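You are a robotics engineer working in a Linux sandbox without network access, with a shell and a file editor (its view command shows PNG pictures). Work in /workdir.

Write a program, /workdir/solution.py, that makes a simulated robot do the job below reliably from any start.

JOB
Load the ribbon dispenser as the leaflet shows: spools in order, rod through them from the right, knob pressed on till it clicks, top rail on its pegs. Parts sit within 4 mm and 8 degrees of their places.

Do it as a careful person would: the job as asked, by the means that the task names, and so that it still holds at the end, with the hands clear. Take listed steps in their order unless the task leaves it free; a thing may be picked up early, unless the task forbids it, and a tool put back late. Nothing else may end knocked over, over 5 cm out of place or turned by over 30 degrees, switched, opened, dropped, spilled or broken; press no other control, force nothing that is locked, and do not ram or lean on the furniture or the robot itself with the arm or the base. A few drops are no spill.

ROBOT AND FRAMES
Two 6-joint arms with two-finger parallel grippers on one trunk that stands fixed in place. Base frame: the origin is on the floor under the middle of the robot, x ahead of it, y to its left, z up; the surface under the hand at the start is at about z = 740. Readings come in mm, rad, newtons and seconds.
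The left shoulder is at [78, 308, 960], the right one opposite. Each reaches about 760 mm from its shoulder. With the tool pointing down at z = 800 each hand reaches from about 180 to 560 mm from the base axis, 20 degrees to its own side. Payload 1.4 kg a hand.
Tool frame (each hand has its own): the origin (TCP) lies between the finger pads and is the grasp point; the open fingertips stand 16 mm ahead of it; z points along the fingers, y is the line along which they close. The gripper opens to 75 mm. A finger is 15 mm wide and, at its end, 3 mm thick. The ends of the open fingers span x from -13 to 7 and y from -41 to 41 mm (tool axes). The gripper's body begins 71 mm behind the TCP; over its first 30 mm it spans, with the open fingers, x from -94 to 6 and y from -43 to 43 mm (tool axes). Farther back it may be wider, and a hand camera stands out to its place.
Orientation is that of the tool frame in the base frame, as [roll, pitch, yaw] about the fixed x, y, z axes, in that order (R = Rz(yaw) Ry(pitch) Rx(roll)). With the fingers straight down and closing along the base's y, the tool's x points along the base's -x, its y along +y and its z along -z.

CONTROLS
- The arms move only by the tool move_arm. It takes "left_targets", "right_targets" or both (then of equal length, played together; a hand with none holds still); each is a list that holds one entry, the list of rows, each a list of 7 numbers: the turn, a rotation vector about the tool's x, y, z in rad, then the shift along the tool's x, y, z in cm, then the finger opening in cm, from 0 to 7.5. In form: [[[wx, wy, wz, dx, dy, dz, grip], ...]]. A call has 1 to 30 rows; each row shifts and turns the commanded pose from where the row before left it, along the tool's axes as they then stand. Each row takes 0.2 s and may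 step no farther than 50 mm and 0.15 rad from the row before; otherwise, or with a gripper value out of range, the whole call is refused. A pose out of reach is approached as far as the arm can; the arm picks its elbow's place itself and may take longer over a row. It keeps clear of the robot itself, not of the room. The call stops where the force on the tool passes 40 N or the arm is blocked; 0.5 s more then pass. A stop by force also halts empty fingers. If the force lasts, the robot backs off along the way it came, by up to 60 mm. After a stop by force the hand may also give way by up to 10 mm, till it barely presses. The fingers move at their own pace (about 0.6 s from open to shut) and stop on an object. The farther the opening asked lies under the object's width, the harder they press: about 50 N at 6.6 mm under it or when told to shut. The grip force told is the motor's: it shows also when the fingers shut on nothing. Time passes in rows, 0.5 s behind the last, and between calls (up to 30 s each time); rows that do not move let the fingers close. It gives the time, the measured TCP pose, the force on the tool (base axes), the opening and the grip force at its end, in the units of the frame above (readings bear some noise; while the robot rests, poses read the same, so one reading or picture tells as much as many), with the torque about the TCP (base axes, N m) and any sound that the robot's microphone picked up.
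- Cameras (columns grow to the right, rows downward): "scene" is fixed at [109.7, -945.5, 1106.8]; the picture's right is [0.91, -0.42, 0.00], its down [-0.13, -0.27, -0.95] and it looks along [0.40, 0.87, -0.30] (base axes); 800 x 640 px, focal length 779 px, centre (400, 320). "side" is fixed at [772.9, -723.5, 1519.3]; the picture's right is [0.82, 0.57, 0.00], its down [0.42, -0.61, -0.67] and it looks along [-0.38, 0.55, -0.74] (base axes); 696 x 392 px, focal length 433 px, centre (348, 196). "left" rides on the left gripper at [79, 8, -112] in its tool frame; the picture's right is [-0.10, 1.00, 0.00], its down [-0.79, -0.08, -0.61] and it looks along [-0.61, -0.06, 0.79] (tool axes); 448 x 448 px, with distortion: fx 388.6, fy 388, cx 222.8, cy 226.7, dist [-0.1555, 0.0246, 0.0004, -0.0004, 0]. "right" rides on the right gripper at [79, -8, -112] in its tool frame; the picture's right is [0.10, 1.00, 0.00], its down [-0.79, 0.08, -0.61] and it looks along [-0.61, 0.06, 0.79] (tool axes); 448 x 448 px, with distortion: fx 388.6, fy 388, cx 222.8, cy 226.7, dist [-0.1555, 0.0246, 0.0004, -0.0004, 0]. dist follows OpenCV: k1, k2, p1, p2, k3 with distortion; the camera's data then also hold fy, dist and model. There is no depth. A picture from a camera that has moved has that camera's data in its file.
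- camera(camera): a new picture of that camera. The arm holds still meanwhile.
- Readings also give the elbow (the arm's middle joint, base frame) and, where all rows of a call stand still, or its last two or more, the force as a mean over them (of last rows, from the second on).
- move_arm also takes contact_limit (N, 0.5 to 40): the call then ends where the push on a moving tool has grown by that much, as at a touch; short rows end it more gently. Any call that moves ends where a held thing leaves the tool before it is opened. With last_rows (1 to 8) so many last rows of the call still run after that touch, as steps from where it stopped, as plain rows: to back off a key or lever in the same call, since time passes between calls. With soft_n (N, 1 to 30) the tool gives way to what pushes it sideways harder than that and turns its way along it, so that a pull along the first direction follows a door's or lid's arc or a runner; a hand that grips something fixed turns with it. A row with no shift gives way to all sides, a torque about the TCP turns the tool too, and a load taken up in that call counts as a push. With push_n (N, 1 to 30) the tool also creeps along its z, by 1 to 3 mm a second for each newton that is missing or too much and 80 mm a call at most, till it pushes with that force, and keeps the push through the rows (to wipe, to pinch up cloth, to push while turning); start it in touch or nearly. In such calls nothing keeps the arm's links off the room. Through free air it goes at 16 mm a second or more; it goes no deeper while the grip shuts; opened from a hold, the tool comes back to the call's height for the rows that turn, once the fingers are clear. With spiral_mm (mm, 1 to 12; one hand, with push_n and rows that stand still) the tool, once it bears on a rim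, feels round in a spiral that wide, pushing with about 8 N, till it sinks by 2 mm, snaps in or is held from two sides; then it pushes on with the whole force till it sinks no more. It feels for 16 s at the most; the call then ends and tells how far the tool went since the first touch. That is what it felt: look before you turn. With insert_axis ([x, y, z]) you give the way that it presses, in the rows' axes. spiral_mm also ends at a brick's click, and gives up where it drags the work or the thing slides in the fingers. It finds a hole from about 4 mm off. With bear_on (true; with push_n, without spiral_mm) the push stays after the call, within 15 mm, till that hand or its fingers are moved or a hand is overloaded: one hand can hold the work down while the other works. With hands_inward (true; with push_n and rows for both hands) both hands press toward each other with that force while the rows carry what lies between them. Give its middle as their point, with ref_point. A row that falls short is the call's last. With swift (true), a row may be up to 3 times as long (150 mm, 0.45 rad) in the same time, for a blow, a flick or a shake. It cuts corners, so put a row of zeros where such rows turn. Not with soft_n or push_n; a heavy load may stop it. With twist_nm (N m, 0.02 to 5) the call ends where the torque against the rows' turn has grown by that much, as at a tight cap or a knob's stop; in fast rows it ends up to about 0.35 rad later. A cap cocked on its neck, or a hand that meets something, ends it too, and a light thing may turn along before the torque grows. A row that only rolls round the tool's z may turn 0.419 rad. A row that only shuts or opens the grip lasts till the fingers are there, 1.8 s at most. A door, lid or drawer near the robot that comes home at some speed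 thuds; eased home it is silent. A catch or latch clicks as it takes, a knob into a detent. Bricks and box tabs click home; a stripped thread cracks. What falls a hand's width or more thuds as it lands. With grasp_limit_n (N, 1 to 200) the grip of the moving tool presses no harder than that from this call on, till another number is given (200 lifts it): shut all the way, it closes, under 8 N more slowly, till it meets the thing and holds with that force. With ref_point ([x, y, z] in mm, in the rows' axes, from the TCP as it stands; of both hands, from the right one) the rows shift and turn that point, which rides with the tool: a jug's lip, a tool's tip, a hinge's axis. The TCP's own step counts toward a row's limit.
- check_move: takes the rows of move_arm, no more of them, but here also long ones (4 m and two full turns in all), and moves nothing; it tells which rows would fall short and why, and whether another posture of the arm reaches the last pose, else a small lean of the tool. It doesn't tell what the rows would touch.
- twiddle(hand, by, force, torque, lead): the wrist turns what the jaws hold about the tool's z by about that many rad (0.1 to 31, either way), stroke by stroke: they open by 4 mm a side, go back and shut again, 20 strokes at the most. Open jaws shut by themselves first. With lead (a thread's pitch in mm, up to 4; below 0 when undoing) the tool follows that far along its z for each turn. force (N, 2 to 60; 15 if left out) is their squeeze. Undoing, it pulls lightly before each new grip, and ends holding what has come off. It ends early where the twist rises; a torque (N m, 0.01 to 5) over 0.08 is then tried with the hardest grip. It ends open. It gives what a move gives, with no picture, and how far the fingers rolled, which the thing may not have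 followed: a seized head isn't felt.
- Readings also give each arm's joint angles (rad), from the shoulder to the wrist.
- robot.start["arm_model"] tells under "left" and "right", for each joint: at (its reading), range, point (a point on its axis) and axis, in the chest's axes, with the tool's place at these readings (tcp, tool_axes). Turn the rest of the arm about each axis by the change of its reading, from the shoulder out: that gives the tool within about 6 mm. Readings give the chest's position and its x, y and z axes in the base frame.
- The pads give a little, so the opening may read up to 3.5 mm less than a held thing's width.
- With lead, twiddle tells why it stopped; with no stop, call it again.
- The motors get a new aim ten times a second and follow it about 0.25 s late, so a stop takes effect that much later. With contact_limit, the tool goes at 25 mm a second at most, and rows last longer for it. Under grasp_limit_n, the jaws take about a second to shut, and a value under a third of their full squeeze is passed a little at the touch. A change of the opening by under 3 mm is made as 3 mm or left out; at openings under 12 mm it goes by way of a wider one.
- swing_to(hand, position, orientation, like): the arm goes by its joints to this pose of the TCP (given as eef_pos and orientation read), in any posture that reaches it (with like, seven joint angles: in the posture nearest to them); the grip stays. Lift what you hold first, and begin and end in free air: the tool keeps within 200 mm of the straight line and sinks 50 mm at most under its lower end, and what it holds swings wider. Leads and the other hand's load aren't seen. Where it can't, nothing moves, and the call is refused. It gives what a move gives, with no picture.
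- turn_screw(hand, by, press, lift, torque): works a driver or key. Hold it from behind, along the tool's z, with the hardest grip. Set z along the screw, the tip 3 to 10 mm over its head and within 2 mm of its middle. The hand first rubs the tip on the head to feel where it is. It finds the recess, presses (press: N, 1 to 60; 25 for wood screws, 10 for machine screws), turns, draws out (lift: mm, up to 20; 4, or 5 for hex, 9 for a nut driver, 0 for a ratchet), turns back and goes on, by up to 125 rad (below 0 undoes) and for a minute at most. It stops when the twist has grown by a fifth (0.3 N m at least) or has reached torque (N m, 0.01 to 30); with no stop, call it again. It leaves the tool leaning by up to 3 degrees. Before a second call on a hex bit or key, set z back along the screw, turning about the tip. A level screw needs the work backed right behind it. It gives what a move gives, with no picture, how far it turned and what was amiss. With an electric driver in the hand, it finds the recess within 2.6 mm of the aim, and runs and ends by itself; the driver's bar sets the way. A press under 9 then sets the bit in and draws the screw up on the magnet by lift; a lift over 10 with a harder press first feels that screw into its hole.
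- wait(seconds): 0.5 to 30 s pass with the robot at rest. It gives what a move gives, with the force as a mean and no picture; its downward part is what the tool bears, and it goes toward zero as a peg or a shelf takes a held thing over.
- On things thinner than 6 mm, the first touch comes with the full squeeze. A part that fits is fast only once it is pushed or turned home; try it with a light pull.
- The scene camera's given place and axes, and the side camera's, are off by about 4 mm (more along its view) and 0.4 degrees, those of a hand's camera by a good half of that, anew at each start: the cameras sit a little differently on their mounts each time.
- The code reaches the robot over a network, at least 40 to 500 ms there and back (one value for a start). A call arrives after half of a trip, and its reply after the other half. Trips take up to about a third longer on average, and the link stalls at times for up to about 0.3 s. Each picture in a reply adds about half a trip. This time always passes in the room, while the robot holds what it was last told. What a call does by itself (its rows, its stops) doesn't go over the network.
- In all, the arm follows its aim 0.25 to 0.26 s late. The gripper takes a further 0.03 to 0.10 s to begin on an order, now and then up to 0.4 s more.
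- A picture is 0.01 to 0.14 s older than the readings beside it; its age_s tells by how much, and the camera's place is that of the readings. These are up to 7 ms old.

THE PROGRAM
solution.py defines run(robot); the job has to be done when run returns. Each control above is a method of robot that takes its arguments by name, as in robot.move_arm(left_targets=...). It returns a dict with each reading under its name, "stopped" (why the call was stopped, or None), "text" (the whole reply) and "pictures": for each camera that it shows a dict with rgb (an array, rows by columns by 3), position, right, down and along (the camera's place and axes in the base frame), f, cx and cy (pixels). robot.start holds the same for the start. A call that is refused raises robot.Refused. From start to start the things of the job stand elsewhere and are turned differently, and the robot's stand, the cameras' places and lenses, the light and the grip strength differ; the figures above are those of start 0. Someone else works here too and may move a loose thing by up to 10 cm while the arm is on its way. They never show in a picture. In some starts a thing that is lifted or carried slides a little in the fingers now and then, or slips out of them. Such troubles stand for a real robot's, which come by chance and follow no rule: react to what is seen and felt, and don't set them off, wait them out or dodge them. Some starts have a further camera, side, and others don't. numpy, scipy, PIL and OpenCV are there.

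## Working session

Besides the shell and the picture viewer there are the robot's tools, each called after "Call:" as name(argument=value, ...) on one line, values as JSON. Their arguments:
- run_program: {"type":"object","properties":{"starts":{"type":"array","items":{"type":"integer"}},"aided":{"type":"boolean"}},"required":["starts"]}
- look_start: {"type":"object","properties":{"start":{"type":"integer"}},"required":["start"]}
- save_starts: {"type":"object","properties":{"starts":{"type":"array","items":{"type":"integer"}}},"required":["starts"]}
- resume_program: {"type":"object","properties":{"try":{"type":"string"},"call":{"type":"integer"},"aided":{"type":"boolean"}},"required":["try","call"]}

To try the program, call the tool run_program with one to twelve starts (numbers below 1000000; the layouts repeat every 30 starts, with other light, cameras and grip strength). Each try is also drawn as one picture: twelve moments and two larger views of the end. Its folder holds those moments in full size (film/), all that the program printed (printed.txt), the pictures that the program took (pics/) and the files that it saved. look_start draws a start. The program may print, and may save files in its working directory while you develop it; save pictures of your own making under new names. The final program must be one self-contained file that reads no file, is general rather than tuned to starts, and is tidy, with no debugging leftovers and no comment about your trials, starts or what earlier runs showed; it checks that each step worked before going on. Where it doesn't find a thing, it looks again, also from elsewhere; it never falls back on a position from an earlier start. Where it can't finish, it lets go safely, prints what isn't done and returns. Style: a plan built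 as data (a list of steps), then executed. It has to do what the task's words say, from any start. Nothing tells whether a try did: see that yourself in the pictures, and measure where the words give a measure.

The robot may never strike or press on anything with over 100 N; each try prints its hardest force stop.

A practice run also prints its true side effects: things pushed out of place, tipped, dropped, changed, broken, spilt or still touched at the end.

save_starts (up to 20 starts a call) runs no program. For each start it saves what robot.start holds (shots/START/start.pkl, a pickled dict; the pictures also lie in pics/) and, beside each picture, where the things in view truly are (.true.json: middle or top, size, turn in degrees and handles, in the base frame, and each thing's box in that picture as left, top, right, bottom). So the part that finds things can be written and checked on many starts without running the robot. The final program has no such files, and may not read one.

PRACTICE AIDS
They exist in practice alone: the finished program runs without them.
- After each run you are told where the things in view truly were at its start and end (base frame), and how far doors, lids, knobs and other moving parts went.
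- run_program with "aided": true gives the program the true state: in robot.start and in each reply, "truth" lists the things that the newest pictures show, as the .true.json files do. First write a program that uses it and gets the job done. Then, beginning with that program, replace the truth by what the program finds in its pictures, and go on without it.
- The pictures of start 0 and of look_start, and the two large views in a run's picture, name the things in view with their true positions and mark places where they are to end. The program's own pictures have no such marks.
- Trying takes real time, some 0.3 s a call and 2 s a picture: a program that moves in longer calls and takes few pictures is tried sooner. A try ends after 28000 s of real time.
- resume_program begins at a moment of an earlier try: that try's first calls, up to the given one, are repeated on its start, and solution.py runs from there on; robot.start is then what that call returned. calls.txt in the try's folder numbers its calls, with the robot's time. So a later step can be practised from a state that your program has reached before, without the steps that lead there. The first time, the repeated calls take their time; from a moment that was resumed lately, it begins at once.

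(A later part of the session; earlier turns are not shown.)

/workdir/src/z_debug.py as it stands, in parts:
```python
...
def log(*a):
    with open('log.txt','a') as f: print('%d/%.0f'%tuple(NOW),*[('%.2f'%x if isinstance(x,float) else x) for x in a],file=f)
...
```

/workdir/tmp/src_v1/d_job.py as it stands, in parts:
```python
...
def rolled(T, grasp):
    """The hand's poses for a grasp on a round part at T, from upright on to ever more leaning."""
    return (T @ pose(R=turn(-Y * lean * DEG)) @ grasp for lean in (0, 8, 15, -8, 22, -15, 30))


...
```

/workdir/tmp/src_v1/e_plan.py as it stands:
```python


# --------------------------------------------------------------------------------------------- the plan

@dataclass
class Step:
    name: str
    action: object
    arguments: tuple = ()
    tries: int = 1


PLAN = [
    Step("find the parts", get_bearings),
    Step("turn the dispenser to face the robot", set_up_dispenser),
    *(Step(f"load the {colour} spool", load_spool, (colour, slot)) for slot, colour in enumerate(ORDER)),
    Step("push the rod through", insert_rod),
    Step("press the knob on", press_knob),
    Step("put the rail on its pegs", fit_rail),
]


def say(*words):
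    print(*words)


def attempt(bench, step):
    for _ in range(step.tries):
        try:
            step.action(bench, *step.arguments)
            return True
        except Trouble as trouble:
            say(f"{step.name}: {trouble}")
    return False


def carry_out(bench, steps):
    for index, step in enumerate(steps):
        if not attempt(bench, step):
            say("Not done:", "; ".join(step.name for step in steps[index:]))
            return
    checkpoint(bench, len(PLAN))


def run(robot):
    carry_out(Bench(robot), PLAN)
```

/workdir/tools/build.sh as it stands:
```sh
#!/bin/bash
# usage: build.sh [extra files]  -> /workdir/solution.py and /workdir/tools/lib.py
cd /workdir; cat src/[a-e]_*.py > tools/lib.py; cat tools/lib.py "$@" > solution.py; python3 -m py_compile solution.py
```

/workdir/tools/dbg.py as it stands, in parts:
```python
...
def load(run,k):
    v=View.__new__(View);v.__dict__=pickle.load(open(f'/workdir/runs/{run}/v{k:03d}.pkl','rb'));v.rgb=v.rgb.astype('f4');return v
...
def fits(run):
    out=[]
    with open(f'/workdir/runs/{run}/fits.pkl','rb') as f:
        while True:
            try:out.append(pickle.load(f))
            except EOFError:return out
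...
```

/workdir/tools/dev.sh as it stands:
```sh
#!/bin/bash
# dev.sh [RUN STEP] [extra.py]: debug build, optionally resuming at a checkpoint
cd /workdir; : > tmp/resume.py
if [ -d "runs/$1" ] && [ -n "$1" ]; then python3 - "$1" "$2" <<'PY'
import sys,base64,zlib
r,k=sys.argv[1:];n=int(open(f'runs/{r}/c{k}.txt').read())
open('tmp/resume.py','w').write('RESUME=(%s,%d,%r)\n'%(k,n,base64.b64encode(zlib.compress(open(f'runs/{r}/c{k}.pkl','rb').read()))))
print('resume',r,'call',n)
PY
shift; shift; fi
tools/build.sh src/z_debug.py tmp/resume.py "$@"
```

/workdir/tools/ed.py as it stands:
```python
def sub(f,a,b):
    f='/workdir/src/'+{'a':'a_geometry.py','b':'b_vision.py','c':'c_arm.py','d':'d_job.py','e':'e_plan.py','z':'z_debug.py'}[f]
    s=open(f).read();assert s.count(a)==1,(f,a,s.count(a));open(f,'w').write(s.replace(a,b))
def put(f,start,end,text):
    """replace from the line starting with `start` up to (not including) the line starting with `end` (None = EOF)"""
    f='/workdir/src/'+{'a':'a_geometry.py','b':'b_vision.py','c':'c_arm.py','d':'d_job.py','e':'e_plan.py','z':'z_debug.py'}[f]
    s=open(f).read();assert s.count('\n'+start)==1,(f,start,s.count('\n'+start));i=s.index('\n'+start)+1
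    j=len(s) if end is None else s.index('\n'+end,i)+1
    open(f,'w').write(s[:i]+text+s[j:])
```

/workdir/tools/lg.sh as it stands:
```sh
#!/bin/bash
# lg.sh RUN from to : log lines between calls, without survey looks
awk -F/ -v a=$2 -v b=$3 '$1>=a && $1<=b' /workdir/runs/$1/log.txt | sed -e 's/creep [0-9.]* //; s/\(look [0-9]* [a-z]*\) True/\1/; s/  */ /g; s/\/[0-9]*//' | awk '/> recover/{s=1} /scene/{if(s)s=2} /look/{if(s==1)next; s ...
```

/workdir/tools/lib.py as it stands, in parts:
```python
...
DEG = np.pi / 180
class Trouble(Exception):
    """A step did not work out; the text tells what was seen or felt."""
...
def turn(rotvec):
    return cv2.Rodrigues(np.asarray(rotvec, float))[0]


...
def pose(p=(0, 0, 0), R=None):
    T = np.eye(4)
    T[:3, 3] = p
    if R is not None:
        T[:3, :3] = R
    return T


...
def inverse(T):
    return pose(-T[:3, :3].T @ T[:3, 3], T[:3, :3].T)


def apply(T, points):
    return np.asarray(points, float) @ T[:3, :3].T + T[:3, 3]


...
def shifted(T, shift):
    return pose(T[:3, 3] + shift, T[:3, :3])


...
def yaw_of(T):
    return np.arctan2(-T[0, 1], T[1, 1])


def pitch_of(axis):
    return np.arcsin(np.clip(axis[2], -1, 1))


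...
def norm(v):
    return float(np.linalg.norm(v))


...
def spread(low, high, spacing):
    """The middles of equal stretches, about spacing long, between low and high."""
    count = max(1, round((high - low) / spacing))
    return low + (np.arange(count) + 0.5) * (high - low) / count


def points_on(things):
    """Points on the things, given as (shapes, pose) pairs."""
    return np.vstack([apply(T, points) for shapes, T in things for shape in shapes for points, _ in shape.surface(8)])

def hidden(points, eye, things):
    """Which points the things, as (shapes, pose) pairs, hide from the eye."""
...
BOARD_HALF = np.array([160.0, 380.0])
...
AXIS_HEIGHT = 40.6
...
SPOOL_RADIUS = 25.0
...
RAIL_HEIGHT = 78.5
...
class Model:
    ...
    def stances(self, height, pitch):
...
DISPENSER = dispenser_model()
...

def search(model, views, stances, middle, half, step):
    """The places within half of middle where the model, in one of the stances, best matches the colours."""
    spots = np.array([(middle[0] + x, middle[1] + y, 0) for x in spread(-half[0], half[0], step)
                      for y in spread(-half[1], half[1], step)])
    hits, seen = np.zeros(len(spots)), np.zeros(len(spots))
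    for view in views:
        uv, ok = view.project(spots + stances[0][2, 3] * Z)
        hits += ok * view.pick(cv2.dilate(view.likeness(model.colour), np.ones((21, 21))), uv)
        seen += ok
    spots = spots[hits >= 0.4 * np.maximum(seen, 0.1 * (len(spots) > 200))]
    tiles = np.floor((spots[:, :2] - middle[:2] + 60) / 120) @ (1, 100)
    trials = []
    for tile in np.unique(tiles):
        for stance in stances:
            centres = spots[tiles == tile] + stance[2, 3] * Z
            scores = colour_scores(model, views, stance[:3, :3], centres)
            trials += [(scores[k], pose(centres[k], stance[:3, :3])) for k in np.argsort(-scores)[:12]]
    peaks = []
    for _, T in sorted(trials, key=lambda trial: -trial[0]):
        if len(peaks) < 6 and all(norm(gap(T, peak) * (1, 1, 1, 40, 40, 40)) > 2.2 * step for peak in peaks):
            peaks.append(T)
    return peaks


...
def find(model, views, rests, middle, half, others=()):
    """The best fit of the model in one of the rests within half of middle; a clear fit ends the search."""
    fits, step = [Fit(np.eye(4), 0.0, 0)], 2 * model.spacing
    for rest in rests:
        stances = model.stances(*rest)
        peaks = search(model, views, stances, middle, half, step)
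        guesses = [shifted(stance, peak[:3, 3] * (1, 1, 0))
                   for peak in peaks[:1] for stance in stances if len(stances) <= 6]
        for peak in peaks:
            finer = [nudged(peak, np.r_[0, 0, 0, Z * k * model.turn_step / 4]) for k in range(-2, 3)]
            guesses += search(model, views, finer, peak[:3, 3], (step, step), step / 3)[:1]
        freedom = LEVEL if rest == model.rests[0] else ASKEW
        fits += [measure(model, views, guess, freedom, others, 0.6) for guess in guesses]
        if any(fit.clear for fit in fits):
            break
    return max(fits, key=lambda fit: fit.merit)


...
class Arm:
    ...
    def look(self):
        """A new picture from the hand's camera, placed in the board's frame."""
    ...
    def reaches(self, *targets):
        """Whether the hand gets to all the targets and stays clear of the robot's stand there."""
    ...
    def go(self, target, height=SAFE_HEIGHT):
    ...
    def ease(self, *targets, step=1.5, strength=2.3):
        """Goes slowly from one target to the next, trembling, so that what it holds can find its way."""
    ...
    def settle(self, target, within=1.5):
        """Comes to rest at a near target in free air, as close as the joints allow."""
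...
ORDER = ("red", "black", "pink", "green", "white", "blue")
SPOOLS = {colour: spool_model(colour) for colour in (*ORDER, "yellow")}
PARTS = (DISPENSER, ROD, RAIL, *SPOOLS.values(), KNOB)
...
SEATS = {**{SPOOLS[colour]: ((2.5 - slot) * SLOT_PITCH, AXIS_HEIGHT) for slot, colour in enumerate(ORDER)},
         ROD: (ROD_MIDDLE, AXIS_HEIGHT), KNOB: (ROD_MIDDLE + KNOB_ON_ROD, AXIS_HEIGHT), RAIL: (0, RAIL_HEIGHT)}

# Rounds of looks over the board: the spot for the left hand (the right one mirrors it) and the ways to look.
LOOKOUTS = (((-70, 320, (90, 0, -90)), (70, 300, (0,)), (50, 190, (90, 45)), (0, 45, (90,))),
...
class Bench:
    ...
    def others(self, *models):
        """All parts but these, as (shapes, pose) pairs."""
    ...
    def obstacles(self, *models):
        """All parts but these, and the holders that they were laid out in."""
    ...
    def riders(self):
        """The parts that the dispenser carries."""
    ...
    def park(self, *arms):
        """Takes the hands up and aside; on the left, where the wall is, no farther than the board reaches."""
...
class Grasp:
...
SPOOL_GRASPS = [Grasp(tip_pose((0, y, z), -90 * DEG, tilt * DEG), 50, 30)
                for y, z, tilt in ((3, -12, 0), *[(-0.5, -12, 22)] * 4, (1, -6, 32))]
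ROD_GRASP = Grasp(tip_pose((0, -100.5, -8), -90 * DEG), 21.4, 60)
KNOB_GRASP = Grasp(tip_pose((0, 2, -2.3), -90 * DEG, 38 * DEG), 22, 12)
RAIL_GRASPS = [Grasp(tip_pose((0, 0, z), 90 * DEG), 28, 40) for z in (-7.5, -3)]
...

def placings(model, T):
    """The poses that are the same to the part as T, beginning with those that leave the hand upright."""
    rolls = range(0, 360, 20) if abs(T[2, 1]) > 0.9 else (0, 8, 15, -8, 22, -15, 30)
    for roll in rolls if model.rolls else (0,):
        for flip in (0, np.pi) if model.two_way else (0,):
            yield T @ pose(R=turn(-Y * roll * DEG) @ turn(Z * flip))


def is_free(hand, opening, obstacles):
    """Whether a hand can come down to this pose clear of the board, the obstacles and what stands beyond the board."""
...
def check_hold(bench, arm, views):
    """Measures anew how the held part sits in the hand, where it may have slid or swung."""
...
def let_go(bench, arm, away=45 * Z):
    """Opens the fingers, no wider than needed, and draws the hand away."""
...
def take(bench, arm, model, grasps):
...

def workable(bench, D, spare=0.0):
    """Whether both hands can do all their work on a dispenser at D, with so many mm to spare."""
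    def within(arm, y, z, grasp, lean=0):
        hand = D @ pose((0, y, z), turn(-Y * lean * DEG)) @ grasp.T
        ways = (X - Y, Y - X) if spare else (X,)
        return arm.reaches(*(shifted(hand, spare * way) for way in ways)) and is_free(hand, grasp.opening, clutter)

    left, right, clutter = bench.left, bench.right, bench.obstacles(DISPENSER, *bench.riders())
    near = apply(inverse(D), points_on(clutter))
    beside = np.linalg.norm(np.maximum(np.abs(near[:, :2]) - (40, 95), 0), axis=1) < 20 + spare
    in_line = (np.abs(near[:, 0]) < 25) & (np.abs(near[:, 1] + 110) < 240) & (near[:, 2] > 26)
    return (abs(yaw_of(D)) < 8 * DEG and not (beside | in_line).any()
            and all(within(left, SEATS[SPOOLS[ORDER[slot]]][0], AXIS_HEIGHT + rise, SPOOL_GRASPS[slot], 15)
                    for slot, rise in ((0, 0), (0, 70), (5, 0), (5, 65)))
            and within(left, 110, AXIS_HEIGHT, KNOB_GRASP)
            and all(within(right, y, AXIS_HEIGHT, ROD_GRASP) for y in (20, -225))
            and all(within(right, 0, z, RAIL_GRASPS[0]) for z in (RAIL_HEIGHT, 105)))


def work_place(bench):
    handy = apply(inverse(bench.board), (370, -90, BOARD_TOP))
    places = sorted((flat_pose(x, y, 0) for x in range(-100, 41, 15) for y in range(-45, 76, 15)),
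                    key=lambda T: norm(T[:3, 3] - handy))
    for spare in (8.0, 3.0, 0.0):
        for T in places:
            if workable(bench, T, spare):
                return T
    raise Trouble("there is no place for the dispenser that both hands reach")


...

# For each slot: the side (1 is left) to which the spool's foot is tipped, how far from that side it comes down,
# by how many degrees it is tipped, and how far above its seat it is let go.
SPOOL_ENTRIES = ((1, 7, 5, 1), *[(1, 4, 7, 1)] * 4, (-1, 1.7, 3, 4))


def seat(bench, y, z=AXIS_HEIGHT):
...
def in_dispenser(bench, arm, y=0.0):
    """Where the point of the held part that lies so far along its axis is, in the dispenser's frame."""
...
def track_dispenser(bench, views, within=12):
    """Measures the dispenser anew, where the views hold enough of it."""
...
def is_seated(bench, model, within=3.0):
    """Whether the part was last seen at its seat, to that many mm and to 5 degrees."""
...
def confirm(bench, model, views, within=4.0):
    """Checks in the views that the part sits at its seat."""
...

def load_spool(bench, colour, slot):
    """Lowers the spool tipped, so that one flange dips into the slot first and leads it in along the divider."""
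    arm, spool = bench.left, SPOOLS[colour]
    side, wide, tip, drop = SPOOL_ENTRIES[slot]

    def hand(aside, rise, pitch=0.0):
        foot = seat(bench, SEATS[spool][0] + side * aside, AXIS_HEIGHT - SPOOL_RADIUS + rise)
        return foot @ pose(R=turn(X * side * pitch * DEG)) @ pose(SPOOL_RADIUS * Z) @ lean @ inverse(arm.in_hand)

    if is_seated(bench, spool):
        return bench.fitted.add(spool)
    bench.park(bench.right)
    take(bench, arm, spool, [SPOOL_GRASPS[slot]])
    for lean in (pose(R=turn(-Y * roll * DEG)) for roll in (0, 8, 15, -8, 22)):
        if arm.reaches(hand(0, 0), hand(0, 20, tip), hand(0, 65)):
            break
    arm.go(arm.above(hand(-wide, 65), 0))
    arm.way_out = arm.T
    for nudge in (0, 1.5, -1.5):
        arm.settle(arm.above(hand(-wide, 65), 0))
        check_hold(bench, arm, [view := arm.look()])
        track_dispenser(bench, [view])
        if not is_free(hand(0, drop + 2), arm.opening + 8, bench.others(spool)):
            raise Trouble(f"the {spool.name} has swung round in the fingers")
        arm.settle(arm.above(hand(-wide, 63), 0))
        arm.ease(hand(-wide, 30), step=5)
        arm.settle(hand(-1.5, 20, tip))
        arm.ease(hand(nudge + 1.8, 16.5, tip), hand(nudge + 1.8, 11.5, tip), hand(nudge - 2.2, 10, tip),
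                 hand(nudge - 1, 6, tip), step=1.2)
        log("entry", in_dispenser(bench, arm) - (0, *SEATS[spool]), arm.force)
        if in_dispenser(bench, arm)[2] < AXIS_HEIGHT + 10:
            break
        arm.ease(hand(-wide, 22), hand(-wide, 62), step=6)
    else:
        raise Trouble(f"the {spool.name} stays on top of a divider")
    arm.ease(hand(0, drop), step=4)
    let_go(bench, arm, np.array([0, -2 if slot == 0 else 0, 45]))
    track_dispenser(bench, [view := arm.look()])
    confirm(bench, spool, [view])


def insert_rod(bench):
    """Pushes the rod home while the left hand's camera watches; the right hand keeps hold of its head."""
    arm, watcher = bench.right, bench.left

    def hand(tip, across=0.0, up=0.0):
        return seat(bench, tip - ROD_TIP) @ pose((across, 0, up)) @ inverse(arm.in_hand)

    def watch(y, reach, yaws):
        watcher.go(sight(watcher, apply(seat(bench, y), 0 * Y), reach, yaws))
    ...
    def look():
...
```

```bash
cd /workdir/tools; python3 - <<'E'
from ed import *
sub('d','*[(-0.5, -12, 22)] * 4','*[(-1.5, -12, 26)] * 4')
put('d','def workable','def work_place','''def over_slot(slot, aside, rise, tipped=False):
    """A spool's pose in the dispenser's frame with its foot so far beside and above its seat."""
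    side, _, tip, _ = SPOOL_ENTRIES[slot]
    foot = (0, SEATS[SPOOLS[ORDER[slot]]][0] + side * aside, AXIS_HEIGHT - SPOOL_RADIUS + rise)
    return pose(foot, turn(X * side * tip * DEG * tipped)) @ pose(SPOOL_RADIUS * Z)


def slot_range(slot):
    """The poses between which a spool moves on its way into the slot."""
    return [over_slot(slot, 0, 0), over_slot(slot, -2, 20, True), over_slot(slot, -SPOOL_ENTRIES[slot][1], 65)]


def workable(bench, D, spare=0.0):
    """Whether both hands can do all their work on a dispenser at D, with so many mm to spare."""
    def within(arm, T, grasp):
        hand = D @ T @ grasp.T
        ways = (X - Y, Y - X) if spare else (X,)
        return arm.reaches(*(shifted(hand, spare * way) for way in ways)) and is_free(hand, grasp.opening, clutter)

    left, right, clutter = bench.left, bench.right, bench.obstacles(DISPENSER, *bench.riders())
    near = apply(inverse(D), points_on(clutter))
    beside = np.linalg.norm(np.maximum(np.abs(near[:, :2]) - (40, 95), 0), axis=1) < 20 + spare
    in_line = (np.abs(near[:, 0]) < 25) & (np.abs(near[:, 1] + 110) < 240) & (near[:, 2] > 26)
    return (abs(yaw_of(D)) < 8 * DEG and not (beside | in_line).any()
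            and all(within(left, T @ rolled(15), SPOOL_GRASPS[slot]) for slot in (4, 5, 0) for T in slot_range(slot))
            and within(left, pose((0, 110, AXIS_HEIGHT)), KNOB_GRASP)
            and all(within(right, pose((0, y, AXIS_HEIGHT)), ROD_GRASP) for y in (20, -225))
            and all(within(right, pose(z * Z), RAIL_GRASPS[0]) for z in (RAIL_HEIGHT, 105)))


''')
sub('d','''
# For each slot: the side (1 is left) to which the spool's foot is tipped, how far from that side it comes down,
# by how many degrees it is tipped, and how far above its seat it is let go.
SPOOL_ENTRIES = ((1, 7, 5, 1), *[(1, 4, 7, 1)] * 4, (-1, 1.7, 3, 4))
''','')
sub('d','''# Rounds of looks''','''# For each slot: the side (1 is left) to which the spool's foot is tipped, how far from that side it comes down,
# by how many degrees it is tipped, and how far above its seat it is let go.
SPOOL_ENTRIES = ((1, 7, 5, 1), *[(1, 4, 6, 1)] * 4, (-1, 1.7, 3, 4))

# Rounds of looks''')
sub('d','''def placings(model, T):''','''def rolled(degrees):
    """A turn of a round part about its axis that leans the hand on it toward the robot."""
    return pose(R=turn(-Y * degrees * DEG))


def placings(model, T):''')
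sub('d','yield T @ pose(R=turn(-Y * roll * DEG) @ turn(Z * flip))','yield T @ rolled(roll) @ pose(R=turn(Z * flip))')
put('d','def load_spool','def insert_rod','''def load_spool(bench, colour, slot):
    """Lowers the spool tipped, so that one flange dips into the slot first and leads it in along the divider."""
    arm, spool = bench.left, SPOOLS[colour]
    _, wide, _, drop = SPOOL_ENTRIES[slot]

    def hand(*place):
        return bench.places[DISPENSER] @ over_slot(slot, *place) @ lean @ inverse(arm.in_hand)

    if is_seated(bench, spool):
        return bench.fitted.add(spool)
    bench.park(bench.right)
    take(bench, arm, spool, [SPOOL_GRASPS[slot]])
    for lean in map(rolled, (0, 8, 22, -8, 15)):
        if arm.reaches(*(bench.places[DISPENSER] @ T @ lean @ inverse(arm.in_hand) for T in slot_range(slot))):
            break
    arm.go(hand(-wide, 65))
    arm.way_out = arm.T
    for nudge in (0, 1.5, -1.5):
        check_hold(bench, arm, [view := arm.look()])
        track_dispenser(bench, [view])
        if not is_free(hand(0, drop + 2), arm.opening + 8, bench.others(spool)):
            raise Trouble(f"the {spool.name} has swung round in the fingers")
        arm.settle(hand(-wide, 63))
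        arm.ease(hand(-wide, 30), step=5)
        arm.settle(hand(-1.5, 20, True))
        arm.ease(*(hand(aside + nudge, rise, True) for aside, rise in ((1.8, 16.5), (1.8, 11.5), (-2.2, 10), (-1, 6))),
                 step=1.2)
        log("entry", in_dispenser(bench, arm) - (0, *SEATS[spool]), arm.force)
        if in_dispenser(bench, arm)[2] < AXIS_HEIGHT + 10:
            break
        arm.ease(hand(-wide, 22), hand(-wide, 65), step=6)
    else:
        raise Trouble(f"the {spool.name} stays on top of a divider")
    arm.ease(hand(0, drop), step=4)
    let_go(bench, arm, np.array([0, -2 if slot == 0 else 0, 45]))
    track_dispenser(bench, [view := arm.look()])
    confirm(bench, spool, [view])


''')
sub('d','(0, 8, 22, -8, 15))','(0, 8, -8, 15))')
E
./build.sh >/dev/null; (timeout 570 python3 fake.py $(seq 0 14) > ../tmp/f1.txt 2>&1 &  timeout 570 python3 fake.py $(seq 15 29) > ../tmp/f2.txt 2>&1; wait); cat ../tmp/f1.txt ../tmp/f2.txt | cut -c1-160
```

```text
0 t 488 cpu 10 fitted 9 D [-25.  75.] near 50 push the rod 
1 t 488 cpu 9 fitted 9 D [-10.  60.] near 50 push the rod 
2 t 455 cpu 8 fitted 9 D [ 5. 15.] near 50 push the rod 
3 t 468 cpu 8 fitted 9 D [-100.  -15.] near 50 push the rod 
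4 t 491 cpu 10 fitted 9 D [-10. -45.] near 50 push the rod 
5 t 472 cpu 8 fitted 9 D [-10.  60.] near 50 push the rod 
6 t 489 cpu 9 fitted 9 D [-25. -30.] near 50 push the rod 
7 t 496 cpu 9 fitted 9 D [-70.  45.] near 50 push the rod 
8 t 491 cpu 10 fitted 9 D [-100.  -15.] near 50 push the rod 
9 t 474 cpu 9 fitted 9 D [-55.  60.] near 50 push the rod 
10 t 474 cpu 8 fitted 9 D [-25. -30.] near 50 push the rod 
11 t 468 cpu 7 fitted 9 D [-25. -30.] near 50 push the rod 
turn the dispenser to face the robot: the dispenser isn't where it was seen
12 t 499 cpu 9 fitted 9 D [-85. -15.] near 50 push the rod 
13 t 466 cpu 8 fitted 9 D [-70.  60.] near 50 push the rod 
14 t 460 cpu 7 fitted 9 D [-10. -30.] near 50 push the rod 
15 t 488 cpu 9 fitted 9 D [  5. -45.] near 50 push the rod 
16 t 482 cpu 9 fitted 9 D [-25.  75.] near 50 push the rod 
17 t 479 cpu 8 fitted 9 D [ 20. -45.] near 50 push the rod 
18 t 489 cpu 9 fitted 9 D [-10.  30.] near 50 push the rod 
19 t 458 cpu 8 fitted 9 D [-10.  15.] near 50 push the rod 
20 t 470 cpu 8 fitted 9 D [-10.  60.] near 50 push the rod 
21 t 462 cpu 8 fitted 9 D [-40. -15.] near 50 push the rod 
22 t 484 cpu 9 fitted 9 D [-25.  45.] near 50 push the rod 
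23 t 460 cpu 7 fitted 9 D [ 35. -45.] near 50 push the rod 
24 t 485 cpu 12 fitted 9 D [-40. -15.] near 50 push the rod 
25 t 492 cpu 9 fitted 9 D [-10.  30.] near 50 push the rod 
26 t 492 cpu 9 fitted 9 D [ 5. -0.] near 50 push the rod 
27 t 460 cpu 7 fitted 9 D [-10.  45.] near 50 push the rod 
28 t 489 cpu 9 fitted 9 D [-10. -30.] near 50 push the rod 
29 t 485 cpu 9 fitted 9 D [-55. -15.] near 50 push the rod 
```

```bash
cd /workdir/tools; cat > ../tmp/t3.py <<'E'
import sys;sys.path.insert(0,'/workdir/tools')
from dbg import *
run='025_start34';M={m.name:m for m in PARTS}
pl={}
for n,vs,T,s,me in fits(run):
    if s>.7 and max(vs)<39 and n!='white spool':pl[M[n]]=T
oth=[(m.shapes,T) for m,T in pl.items()]
m=SPOOLS['white']
for ks in (range(39,48),range(48,57),[43],[39],[50]):
    V=[load(run,k) for k in ks]
    for rest in m.rests:
        t=time.time();f=find(m,V,[rest],np.zeros(2),BOARD_HALF+30,oth)
        print(len(V),rest,f.T[:3,3].round(1),'pitch %.0f sup %.2f merit %.2f n %d'%(pitch_of(f.T[:3,1])/DEG,f.support,f.merit,f.points),f.sure,'%.1fs'%(time.time()-t))
E
python3 ../tmp/t3.py 2>&1 | grep -v Warn
```

```text
9 (27.6, 0) [-35.9 -81.6  27.6] pitch 0 sup 0.35 merit 0.11 n 337 False 6.6s
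9 (25, 0) [-18.6 222.3  21.6] pitch 6 sup 0.35 merit 0.12 n 917 False 6.8s
9 (11, 90) [-20.5 222.7  16.4] pitch 77 sup 0.89 merit 0.56 n 902 True 2.9s
9 (16.5, 77) [-20.5 222.7  16.4] pitch 77 sup 0.89 merit 0.57 n 903 True 7.9s
9 (27.6, 0) [ -11.4 -103.1   27.6] pitch -0 sup 0.46 merit 0.19 n 271 False 6.7s
9 (25, 0) [-40.  -71.2  22.9] pitch -8 sup 0.51 merit 0.17 n 595 False 6.4s
9 (11, 90) [-24.1 -56.4   9.6] pitch 85 sup 0.43 merit 0.17 n 260 False 3.0s
9 (16.5, 77) [-20.5 222.7  16.5] pitch 77 sup 0.87 merit 0.47 n 661 True 7.6s
1 (27.6, 0) [-14.4 231.6  27.6] pitch -0 sup 0.33 merit 0.14 n 193 False 0.8s
1 (25, 0) [-18.  227.   23.8] pitch -1 sup 0.33 merit 0.16 n 193 False 0.7s
1 (11, 90) [-21.2 221.8  14.9] pitch 78 sup 0.88 merit 0.52 n 192 True 0.3s
1 (16.5, 77) [-20.6 222.6  16.4] pitch 77 sup 0.92 merit 0.56 n 193 True 0.6s
1 (27.6, 0) [  2.  224.9  27.6] pitch -0 sup 0.31 merit 0.15 n 99 False 0.7s
1 (25, 0) [  3.5 222.8  25.3] pitch -2 sup 0.32 merit 0.15 n 96 False 0.6s
1 (11, 90) [-20.  218.4  12.9] pitch 78 sup 0.86 merit 0.42 n 189 True 0.3s
1 (16.5, 77) [-20.4 222.4  16.3] pitch 77 sup 0.85 merit 0.43 n 185 True 0.6s
1 (27.6, 0) [-27.2 229.6  27.6] pitch 0 sup 0.40 merit 0.17 n 193 False 0.6s
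1 (25, 0) [-13.1 213.3  24.5] pitch 6 sup 0.38 merit 0.17 n 193 False 0.6s
1 (11, 90) [-18.3 219.9  12.5] pitch 78 sup 0.89 merit 0.54 n 187 True 0.4s
1 (16.5, 77) [-18.8 220.4  13.7] pitch 77 sup 0.89 merit 0.56 n 186 True 0.6s
```

```bash
cd /workdir/tools; python3 - <<'E'
from ed import *
sub('b','''def search(model, views, stances, middle, half, step):
    """The places within half of middle where the model, in one of the stances, best matches the colours."""
    spots = np.array([(middle[0] + x, middle[1] + y, 0) for x in spread(-half[0], half[0], step)
                      for y in spread(-half[1], half[1], step)])
''','''def search(model, views, stances, middle, half, step, others=()):
    """The free places within half of middle where the model, in one of the stances, best matches the colours."""
    spots = np.array([(middle[0] + x, middle[1] + y, 0) for x in spread(-half[0], half[0], step)
                      for y in spread(-half[1], half[1], step)])
    if stances[0][2, 3] < 29:
        spots = spots[~hidden(spots + Z, 1e5 * Z, others)]
''')
sub('b','peaks = search(model, views, stances, middle, half, step)','peaks = search(model, views, stances, middle, half, step, others)')
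E
./build.sh >/dev/null; python3 ../tmp/t3.py 2>&1 | grep -v Warn | head -8; ./dev.sh
```

```text
9 (27.6, 0) [-16.7 232.4  27.6] pitch -0 sup 0.31 merit 0.10 n 880 False 7.0s
9 (25, 0) [-18.6 222.3  21.6] pitch 6 sup 0.35 merit 0.12 n 917 False 6.8s
9 (11, 90) [-20.5 222.7  16.4] pitch 77 sup 0.89 merit 0.56 n 902 True 2.9s
9 (16.5, 77) [-20.5 222.7  16.4] pitch 77 sup 0.89 merit 0.57 n 903 True 7.8s
9 (27.6, 0) [-15.1 211.6  27.5] pitch 0 sup 0.39 merit 0.14 n 614 False 6.7s
9 (25, 0) [-16.8 223.2  25.4] pitch -1 sup 0.39 merit 0.15 n 584 False 6.7s
9 (11, 90) [-20.6 222.6  16.5] pitch 77 sup 0.87 merit 0.47 n 663 True 2.8s
9 (16.5, 77) [-20.5 222.7  16.5] pitch 77 sup 0.87 merit 0.47 n 661 True 7.6s
```

Call:
run_program(starts=[36,37,38,39,40,41,42,43])

```text
start 36: the program ran to its end; ended at 1591 s after 603 calls; force stops 0; side effects: none; picture: runs/026_start36/film.png
truly, at the start (base frame, mm): ribbon dispenser middle [335.0, -41.0, 789.0], turned 124.0 degrees; red satin spool middle [475.0, 229.0, 774.0], turned -162.0 degrees; black satin spool middle [386.0, 170.0, 774.0], turned -162.0 degrees; pink satin spool middle [478.0, 117.0, 774.0], turned -162.0 degrees; green satin spool middle [473.0, 285.0, 774.0], turned -162.0 degrees; white satin spool middle [385.0, 226.0, 774.0], turned -162.0 degrees; blue satin spool middle [476.0, 173.0, 774.0], turned -162.0 degrees; spool rod middle [505.0, -290.0, 766.0], turned -178.0 degrees; red top rail middle [295.0, -296.0, 757.0], turned -88.0 degrees; red end knob middle [287.0, 144.0, 763.0], turned -87.0 degrees; yellow satin spool middle [383.0, 282.0, 774.0], turned -162.0 degrees; grey project board middle [388.0, -53.0, 753.0], turned -88.0 degrees; ribbon dispenser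 leaflet middle [694.0, 81.0, 873.0], turned -87.0 degrees
truly, at the end (base frame, mm): ribbon dispenser middle [361.0, -75.0, 789.0], turned -90.0 degrees; red satin spool middle [360.0, -6.0, 786.0], turned -180.0 degrees; black satin spool middle [360.0, -33.0, 786.0], turned -180.0 degrees; pink satin spool middle [360.0, -60.0, 786.0], turned -180.0 degrees; green satin spool middle [361.0, -88.0, 786.0], turned 0.0 degrees; white satin spool middle [361.0, -114.0, 786.0], turned 1.0 degrees; blue satin spool middle [361.0, -141.0, 786.0], turned 1.0 degrees; spool rod middle [505.0, -285.0, 766.0], turned -178.0 degrees; red top rail middle [295.0, -295.0, 757.0], turned -88.0 degrees; red end knob middle [287.0, 144.0, 763.0], turned -88.0 degrees; yellow satin spool middle [383.0, 282.0, 774.0], turned 164.0 degrees; grey basket middle [610.0, -600.0, 780.0], turned -180.0 degrees; red t-shirt middle [620.0, -603.0, 776.0], its own corners (two of the hem, then the upper outer ends) [[615.0, -524.0, 745.0], [623.0, -596.0, 745.0], [521.0, -652.0, 745.0], [696.0, -548.0, 745.0]], the middle of its top edge [597.0, -687.0, 749.0], 20% lying open; grey project board middle [388.0, -53.0, 753.0], turned -88.0 degrees
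114 turn the dispenser to face the robot: the dispenser doesn't get to face the robot
192 load the red spool: the dispenser has moved by 79 mm
407 push the rod through: the rod doesn't show in the hand
495 push the rod through: the rod doesn't show in the hand
532 push the rod through: the dispenser isn't where it was seen
564 push the rod through: the dispenser isn't where it was seen
596 push the rod through: the dispenser isn't where it was seen
603 Not done: push the rod through; press the knob on; centre the rod; put the rail on its pegs; check the whole

start 37: the program ran to its end; ended at 947 s after 376 calls; force stops 0; side effects: none; picture: runs/026_start37/film.png
truly, at the start (base frame, mm): ribbon dispenser middle [422.0, -130.0, 789.0], turned 56.0 degrees; red satin spool middle [541.0, 132.0, 774.0], turned -158.0 degrees; black satin spool middle [450.0, 78.0, 774.0], turned -158.0 degrees; pink satin spool middle [538.0, 20.0, 774.0], turned -158.0 degrees; green satin spool middle [543.0, 188.0, 774.0], turned -158.0 degrees; white satin spool middle [451.0, 134.0, 774.0], turned -158.0 degrees; blue satin spool middle [540.0, 76.0, 774.0], turned -158.0 degrees; spool rod middle [540.0, -388.0, 766.0], turned 179.0 degrees; red top rail middle [330.0, -381.0, 757.0], turned -92.0 degrees; red end knob middle [349.0, 59.0, 763.0], turned -91.0 degrees; grey project board middle [438.0, -144.0, 753.0], turned -92.0 degrees; yellow satin spool middle [453.0, 190.0, 774.0], turned -158.0 degrees
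truly, at the end (base frame, mm): ribbon dispenser middle [367.0, -86.0, 789.0], turned -92.0 degrees; red satin spool middle [369.0, -18.0, 786.0], turned 178.0 degrees; black satin spool middle [368.0, -45.0, 786.0], turned -3.0 degrees; pink satin spool middle [367.0, -72.0, 786.0], turned 178.0 degrees; green satin spool middle [366.0, -99.0, 786.0], turned 178.0 degrees; white satin spool middle [365.0, -127.0, 786.0], turned 178.0 degrees; blue satin spool middle [364.0, -155.0, 786.0], turned 178.0 degrees; spool rod middle [367.0, -88.0, 786.0], turned -2.0 degrees; red top rail middle [367.0, -86.0, 824.0], turned -92.0 degrees; red end knob middle [371.0, 20.0, 786.0], turned -2.0 degrees; yellow satin spool middle [453.0, 190.0, 774.0], turned -3.0 degrees; grey project board middle [438.0, -144.0, 753.0], turned -92.0 degrees
338 check the whole: the rod doesn't sit in its place

start 38: the program ran to its end; ended at 1043 s after 407 calls; force stops 0; side effects: none; picture: runs/026_start38/film.png
truly, at the start (base frame, mm): ribbon dispenser middle [463.0, -60.0, 789.0], turned 172.0 degrees; red satin spool middle [579.0, 255.0, 774.0], turned -168.0 degrees; black satin spool middle [491.0, 196.0, 774.0], turned -168.0 degrees; pink satin spool middle [582.0, 143.0, 774.0], turned -168.0 degrees; green satin spool middle [578.0, 311.0, 774.0], turned -168.0 degrees; white satin spool middle [489.0, 252.0, 774.0], turned -168.0 degrees; blue satin spool middle [581.0, 199.0, 774.0], turned -168.0 degrees; spool rod middle [607.0, -264.0, 766.0], turned -178.0 degrees; red top rail middle [398.0, -269.0, 757.0], turned -89.0 degrees; red end knob middle [391.0, 171.0, 763.0], turned -88.0 degrees; grey project board middle [491.0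, -27.0, 753.0], turned -89.0 degrees; yellow satin spool middle [488.0, 308.0, 774.0], turned -168.0 degrees
truly, at the end (base frame, mm): ribbon dispenser middle [393.0, -48.0, 789.0], turned -89.0 degrees; red satin spool middle [392.0, 20.0, 786.0], turned -179.0 degrees; black satin spool middle [392.0, -7.0, 786.0], turned -179.0 degrees; pink satin spool middle [393.0, -34.0, 786.0], turned -179.0 degrees; green satin spool middle [393.0, -62.0, 786.0], turned -179.0 degrees; white satin spool middle [394.0, -88.0, 786.0], turned -179.0 degrees; blue satin spool middle [394.0, -116.0, 786.0], turned 1.0 degrees; spool rod middle [393.0, -51.0, 786.0], turned 1.0 degrees; red top rail middle [394.0, -48.0, 824.0], turned -89.0 degrees; red end knob middle [391.0, 57.0, 786.0], turned 1.0 degrees; yellow satin spool middle [488.0, 308.0, 774.0], turned 2.0 degrees
113 load the pink spool: the pink spool isn't where it was seen
362 check the whole: the red spool doesn't sit in its place
400 check the whole: the red spool doesn't sit in its place
407 Not done: check the whole

start 39: the program ran to its end; ended at 1035 s after 400 calls; force stops 0; side effects: none; picture: runs/026_start39/film.png
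truly, at the start (base frame, mm): ribbon dispenser middle [468.0, -220.0, 789.0], turned -171.0 degrees; red satin spool middle [518.0, 72.0, 774.0], turned -77.0 degrees; black satin spool middle [429.0, 14.0, 774.0], turned -76.0 degrees; pink satin spool middle [520.0, -40.0, 774.0], turned -75.0 degrees; green satin spool middle [516.0, 128.0, 774.0], turned -78.0 degrees; white satin spool middle [428.0, 70.0, 774.0], turned -77.0 degrees; blue satin spool middle [519.0, 16.0, 774.0], turned -76.0 degrees; spool rod middle [543.0, -447.0, 766.0], turned -179.0 degrees; red top rail middle [333.0, -451.0, 757.0], turned -89.0 degrees; red end knob middle [329.0, -11.0, 763.0], turned -89.0 degrees; grey project board middle [428.0, -209.0, 753.0], turned -89.0 degrees; yellow satin spool middle [426.0, 126.0, 774.0], turned -78.0 degrees
truly, at the end (base frame, mm): ribbon dispenser middle [404.0, -136.0, 789.0], turned -90.0 degrees; red satin spool middle [403.0, -68.0, 786.0], turned -180.0 degrees; black satin spool middle [403.0, -95.0, 786.0], turned -180.0 degrees; pink satin spool middle [403.0, -122.0, 786.0], turned -180.0 degrees; green satin spool middle [404.0, -150.0, 786.0], turned 0.0 degrees; white satin spool middle [404.0, -176.0, 786.0], turned 0.0 degrees; blue satin spool middle [404.0, -204.0, 786.0], turned 0.0 degrees; spool rod middle [403.0, -138.0, 786.0], turned 0.0 degrees; red top rail middle [404.0, -136.0, 824.0], turned 90.0 degrees; red end knob middle [403.0, -30.0, 786.0], turned 0.0 degrees; yellow satin spool middle [426.0, 126.0, 774.0], turned -19.0 degrees; grey project board middle [428.0, -209.0, 753.0], turned -89.0 degrees
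174 load the white spool: the white spool doesn't sit in its place
327 put the rail on its pegs: stopped in row 13 (right hand): the held thing left the tool; the commanded pose is

start 40: the program ran to its end; ended at 924 s after 373 calls; force stops 0; side effects: none; picture: runs/026_start40/film.png
truly, at the start (base frame, mm): ribbon dispenser middle [431.0, -56.0, 789.0], turned -163.0 degrees; red satin spool middle [502.0, 240.0, 774.0], turned -137.0 degrees; black satin spool middle [413.0, 182.0, 774.0], turned -137.0 degrees; pink satin spool middle [504.0, 128.0, 774.0], turned -136.0 degrees; green satin spool middle [501.0, 296.0, 774.0], turned -138.0 degrees; white satin spool middle [412.0, 238.0, 774.0], turned -137.0 degrees; blue satin spool middle [503.0, 184.0, 774.0], turned -137.0 degrees; spool rod middle [526.0, -279.0, 766.0], turned -179.0 degrees; red top rail middle [316.0, -282.0, 757.0], turned -89.0 degrees; red end knob middle [314.0, 158.0, 763.0], turned -89.0 degrees; grey project board middle [412.0, -41.0, 753.0], turned -89.0 degrees; yellow satin spool middle [411.0, 294.0, 774.0], turned -138.0 degrees
truly, at the end (base frame, mm): ribbon dispenser middle [388.0, -73.0, 789.0], turned -89.0 degrees; red satin spool middle [388.0, -6.0, 786.0], turned 1.0 degrees; black satin spool middle [388.0, -33.0, 786.0], turned -180.0 degrees; pink satin spool middle [388.0, -60.0, 786.0], turned -179.0 degrees; green satin spool middle [389.0, -86.0, 786.0], turned 1.0 degrees; white satin spool middle [389.0, -115.0, 786.0], turned -179.0 degrees; blue satin spool middle [389.0, -140.0, 786.0], turned 1.0 degrees; spool rod middle [389.0, -79.0, 786.0], turned 1.0 degrees; red top rail middle [388.0, -73.0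, 824.0], turned -89.0 degrees; red end knob middle [387.0, 29.0, 786.0], turned 1.0 degrees; yellow satin spool middle [411.0, 294.0, 774.0], turned 6.0 degrees; grey project board middle [412.0, -41.0, 753.0], turned -89.0 degrees; grey basket middle [660.0, -600.0, 780.0], turned 180.0 degrees; red t-shirt middle [669.0, -603.0, 776.0], its own corners (two of the hem, then the upper outer ends) [[665.0, -524.0, 745.0], [673.0, -596.0, 745.0], [571.0, -652.0, 745.0], [746.0, -548.0, 745.0]], the middle of its top edge [647.0, -687.0, 749.0], 20% lying open
259 centre the rod: the rod doesn't show in the hand
328 check the whole: the pink spool doesn't sit in its place
366 check the whole: the pink spool doesn't sit in its place
373 Not done: check the whole

start 41: the program ran to its end; ended at 926 s after 374 calls; force stops 0; side effects: none; picture: runs/026_start41/film.png
truly, at the start (base frame, mm): ribbon dispenser middle [502.0, -17.0, 789.0], turned -8.0 degrees; red satin spool middle [527.0, 264.0, 774.0], turned -30.0 degrees; black satin spool middle [437.0, 208.0, 774.0], turned -29.0 degrees; pink satin spool middle [527.0, 152.0, 774.0], turned -29.0 degrees; green satin spool middle [526.0, 320.0, 774.0], turned -30.0 degrees; white satin spool middle [437.0, 264.0, 774.0], turned -30.0 degrees; blue satin spool middle [527.0, 208.0, 774.0], turned -30.0 degrees; spool rod middle [544.0, -255.0, 766.0], turned -179.0 degrees; red top rail middle [334.0, -256.0, 757.0], turned -90.0 degrees; red end knob middle [337.0, 184.0, 763.0], turned -91.0 degrees; yellow satin spool middle [436.0, 320.0, 774.0], turned -30.0 degrees; grey project board middle [433.0, -15.0, 753.0], turned -90.0 degrees
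truly, at the end (base frame, mm): ribbon dispenser middle [409.0, -47.0, 789.0], turned -90.0 degrees; red satin spool middle [409.0, 21.0, 786.0], turned 0.0 degrees; black satin spool middle [409.0, -6.0, 786.0], turned 0.0 degrees; pink satin spool middle [409.0, -34.0, 786.0], turned 0.0 degrees; green satin spool middle [409.0, -60.0, 786.0], turned 0.0 degrees; white satin spool middle [409.0, -87.0, 786.0], turned -180.0 degrees; blue satin spool middle [409.0, -114.0, 786.0], turned -180.0 degrees; spool rod middle [409.0, -53.0, 786.0], turned 0.0 degrees; red top rail middle [409.0, -48.0, 824.0], turned -90.0 degrees; red end knob middle [409.0, 55.0, 786.0], turned 0.0 degrees; yellow satin spool middle [436.0, 320.0, 774.0], turned 2.0 degrees; grey basket middle [660.0, -600.0, 780.0], turned -180.0 degrees; grey project board middle [433.0, -15.0, 753.0], turned -90.0 degrees; red t-shirt middle [670.0, -603.0, 776.0], its own corners (two of the hem, then the upper outer ends) [[665.0, -524.0, 745.0], [673.0, -596.0, 745.0], [571.0, -652.0, 745.0], [746.0, -548.0, 745.0]], the middle of its top edge [647.0, -687.0, 749.0], 20% lying open
261 centre the rod: the rod doesn't show in the hand
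329 check the whole: the white spool doesn't sit in its place
367 check the whole: the white spool doesn't sit in its place
374 Not done: check the whole

start 42: the program ran to its end; ended at 908 s after 372 calls; force stops 0; side effects: none; picture: runs/026_start42/film.png
truly, at the start (base frame, mm): ribbon dispenser middle [520.0, -64.0, 789.0], turned -23.0 degrees; red satin spool middle [578.0, 229.0, 774.0], turned -63.0 degrees; black satin spool middle [486.0, 176.0, 774.0], turned -62.0 degrees; pink satin spool middle [575.0, 117.0, 774.0], turned -61.0 degrees; green satin spool middle [579.0, 285.0, 774.0], turned -64.0 degrees; white satin spool middle [488.0, 232.0, 774.0], turned -63.0 degrees; blue satin spool middle [576.0, 173.0, 774.0], turned -62.0 degrees; spool rod middle [578.0, -290.0, 766.0], turned 179.0 degrees; red top rail middle [368.0, -284.0, 757.0], turned -92.0 degrees; red end knob middle [386.0, 156.0, 763.0], turned -92.0 degrees; grey project board middle [475.0, -47.0, 753.0], turned -92.0 degrees; yellow satin spool middle [490.0, 288.0, 774.0], turned -64.0 degrees
truly, at the end (base frame, mm): ribbon dispenser middle [399.0, -61.0, 789.0], turned -91.0 degrees; red satin spool middle [400.0, 8.0, 786.0], turned -1.0 degrees; black satin spool middle [400.0, -20.0, 786.0], turned -1.0 degrees; pink satin spool middle [400.0, -46.0, 786.0], turned 179.0 degrees; green satin spool middle [399.0, -74.0, 786.0], turned 179.0 degrees; white satin spool middle [399.0, -101.0, 786.0], turned 179.0 degrees; blue satin spool middle [398.0, -127.0, 786.0], turned 179.0 degrees; spool rod middle [399.0, -65.0, 786.0], turned -1.0 degrees; red top rail middle [400.0, -61.0, 824.0], turned -91.0 degrees; red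 end knob middle [401.0, 43.0, 786.0], turned -1.0 degrees; yellow satin spool middle [490.0, 288.0, 774.0], turned -2.0 degrees
42 turn the dispenser to face the robot: the dispenser isn't where it was seen
327 check the whole: the green spool doesn't sit in its place
365 check the whole: the green spool doesn't sit in its place
372 Not done: check the whole

start 43: the program ran to its end; ended at 421 s after 187 calls; force stops 0; side effects: none; picture: runs/026_start43/film.png
truly, at the start (base frame, mm): ribbon dispenser middle [370.0, -186.0, 789.0], turned -7.0 degrees; red satin spool middle [540.0, 95.0, 774.0], turned -169.0 degrees; black satin spool middle [451.0, 38.0, 774.0], turned -169.0 degrees; pink satin spool middle [541.0, -17.0, 774.0], turned -169.0 degrees; green satin spool middle [539.0, 151.0, 774.0], turned -169.0 degrees; white satin spool middle [450.0, 94.0, 774.0], turned -169.0 degrees; blue satin spool middle [541.0, 39.0, 774.0], turned -169.0 degrees; spool rod middle [561.0, -423.0, 766.0], turned -179.0 degrees; red top rail middle [351.0, -426.0, 757.0], turned -89.0 degrees; red end knob middle [351.0, 14.0, 763.0], turned -88.0 degrees; grey project board middle [448.0, -185.0, 753.0], turned -89.0 degrees; yellow satin spool middle [449.0, 150.0, 774.0], turned -169.0 degrees
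truly, at the end (base frame, mm): ribbon dispenser middle [363.0, -127.0, 789.0], turned -89.0 degrees; red satin spool middle [540.0, 95.0, 774.0], turned -161.0 degrees; black satin spool middle [451.0, 38.0, 774.0], turned -161.0 degrees; pink satin spool middle [541.0, -17.0, 774.0], turned -161.0 degrees; green satin spool middle [539.0, 151.0, 774.0], turned -161.0 degrees; white satin spool middle [450.0, 94.0, 774.0], turned -161.0 degrees; blue satin spool middle [541.0, 39.0, 774.0], turned -161.0 degrees; spool rod middle [561.0, -423.0, 766.0], turned -179.0 degrees; red top rail middle [351.0, -426.0, 757.0], turned -89.0 degrees; red end knob middle [351.0, 14.0, 763.0], turned -87.0 degrees; yellow satin spool middle [449.0, 150.0, 774.0], turned -161.0 degrees; grey project board middle [448.0, -185.0, 753.0], turned -89.0 degrees
50 load the red spool: the left hand can't reach far enough
82 load the red spool: the left hand can't reach far enough
115 load the red spool: the left hand can't reach far enough
147 load the red spool: the left hand can't reach far enough
180 load the red spool: the left hand can't reach far enough
187 Not done: load the red spool; load the black spool; load the pink spool; load the green spool; load the white spool; loa
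```

```bash
cd /workdir/tools; for s in 36 37 38 39 40 41 42; do echo "== $s"; grep -E "entry" ../runs/026_start$s/log.txt | sed 's/  */ /g' | cut -d' ' -f3- | cut -d']' -f1 | tr '\n' ';'; echo; grep -E " (centre|press|heard)|heard" ../runs/026_start$s/log.txt | sed 's/  */ /g' | cut -c1-120 | tail -5; done; ./lg.sh 026_start43 38 52
```

```text
== 36
[ 0.71 -2.21 6.91;[ 0.23 -3.46 4.22;[-1.18 -2.77 4.91;[-0.66 -2.87 2.49;[ 0.38 -2.71 3.54;[-0.34 1.49 8.56;
603/1590 SAY Not done: push the rod through; press the knob on; centre the rod; put the rail on its pegs; check the whol
== 37
[ 0.07 -1.99 5.37;[-0.62 -2.56 5.26;[ 0.25 -3. 8.17;[-1.16 -2.08 5.58;[-0.33 -2. 0.66;[0.96 2.35 4.49;
276/733 press 0 [ 2.67 93.7 40.25] [ 2.78 106.69 43.54] [ 0.2 -0.6 -0.7] [0.7 0.3 0.8]
278/737 STEP 11 centre the rod real 958
283/739 centre -3.66 [ 0.25 -6.16 26.08]
289/749 centre -1.35 [-0.06 -3.85 25.78]
295/758 centre -0.36 [-0.12 -2.86 27.1 ]
== 38
[-1.75 -1.87 4.63;[-0.04 -2.61 3.87;[-0.79 -2.31 3.98;[-0.37 -2.93 4.82;[ 0.93 -2.97 7.17;[0.56 0.99 7.88;
302/819 press 12 [-0.11 90.1 41.32] [ 2.12 110.49 43.59] [ 1.8 9.5 -0.1] [ 0. -9.9 0. ]
303/823 press 0 [ 1.49 93.89 40.67] [ 2.35 107. 41.05] [ 0.7 -1.1 -1.5] [-2. -1.1 -0.7]
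305/827 STEP 11 centre the rod real 1002
310/830 centre -2.71 [ 0.47 -5.21 33.49]
316/841 centre -0.75 [ 0.47 -3.25 32.54]
== 39
[ 1.11 -6.26 14.39;[ 0.26 -2.24 6.83;[-0.01 -2.75 5.7 ;[-0.29 -3.85 4.25;[ 0.89 -2.54 5.33;[-0.27 -2.59 5.74;[-0.07 1.92 5.41;
297/813 STEP 11 centre the rod real 1056
302/816 centre -1.95 [-0.05 -4.45 31.48]
308/825 centre -1.44 [ 0.08 -3.94 31.88]
314/834 centre -0.04 [-0.13 -2.54 32.23]
326/865 TEXT heard: thud
== 40
[ 0.22 -2.31 3.9 ;[-0.35 -3.28 5.22;[ 1.06 -2.97 4.26;[ 0.73 -2.43 5.7 ;[-0.15 -2.04 1.58;[-0.23 1.91 6.22;
251/694 press 12 [ 3.51 91.27 43.41] [ 2.3 111.58 45.37] [ 0.8 9.6 -0.5] [ 0.2 -10.6 -0.3]
252/698 press 0 [ 2.14 94.86 41.4 ] [ 1.45 108.27 41.44] [-0.1 -0.5 0.8] [ 1.2 0.6 -1.6]
254/702 STEP 11 centre the rod real 917
259/704 SAY centre the rod: the rod doesn't show in the hand
259/704 > recover centre the rod
== 41
[-0.12 -3.32 5.45;[-0.59 -3.39 4.85;[-0.6 -3.94 5.26;[ 0.78 -3. 6.04;[-0.51 -3.15 6.25;[0.25 0.86 7.45;
253/698 press 18 [-0.48 88.34 42.45] [ 1.84 112.16 44.32] [-2.4 15.5 0.5] [ -0.6 -16.4 0.1]
254/701 press 0 [ 2.31 93.63 40.07] [ 2.34 107.38 39.54] [-0.8 -0.5 -0.1] [ 0.2 -0.2 -0.6]
256/705 STEP 11 centre the rod real 890
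261/708 SAY centre the rod: the rod doesn't show in the hand
261/708 > recover centre the rod
== 42
[ 0.05 -2.08 4.35;[ 0.18 -2.24 4.63;[-1.58 -2.71 3.23;[-2.48 -3.13 4.27;[ 0.75 -3.15 5.79;[-0.38 1.16 5.36;
275/716 TEXT heard: snap
275/716 press 12 [-0.7 90.08 42.63] [ -2.38 113.11 50.23] [ 2.4 9.4 -0.3] [ -2.4 -11.6 0. ]
276/720 press 0 [ 0.62 95.09 40.93] [ -1.79 109.92 47.58] [-0.9 0.6 0. ] [-0.2 -0.2 0.1]
278/723 STEP 11 centre the rod real 1003
283/726 centre -0.10 [-0.29 -2.6 49.87]
43 look 12 right [ 0.2 -0.7 0.1 0. -0. -0.1] at [-86. -44. 137.] grip 72.70
43 fit dispenser [ 0.8 -0.7 -0. 0. -0. -2.1] sup 0.07 merit 0.01 n 581
43 FIND dispenser [-84.3 58.8 -0.1] yaw -0.17 pitch 0.10 sup 0.88 merit 0.72
43 FIND dispenser [0. 0. 0.] yaw -0.00 pitch 0.00 sup 0.00 merit 0.00
43 fit dispenser [ 0. -0. -0.1 0.1 -0. -0. ] sup 0.88 merit 0.72 n 458
46 look 13 right [ 1.3 0.3 -0. 0.4 -0. -0.1] at [-128. 59. 135.] grip 72.70
46 fit dispenser [-0. -0.2 -0. -0. 0.1 -0. ] sup 0.86 merit 0.69 n 578
47 STEP 3 load the red spool real 466
50 look 14 left [-0.2 1.5 -0.1 0.4 -0.4 0.3] at [ 82. 283. 97.] grip 75.10
50 fit red spool [-0.1 -0. 0. 0.1 -0. -0.1] sup 0.94 merit 0.88 n 193
50 > grip left red spool
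50 SAY load the red spool: the left hand can't reach far enough
50 > recover load the red spool
50 > free_hands
```

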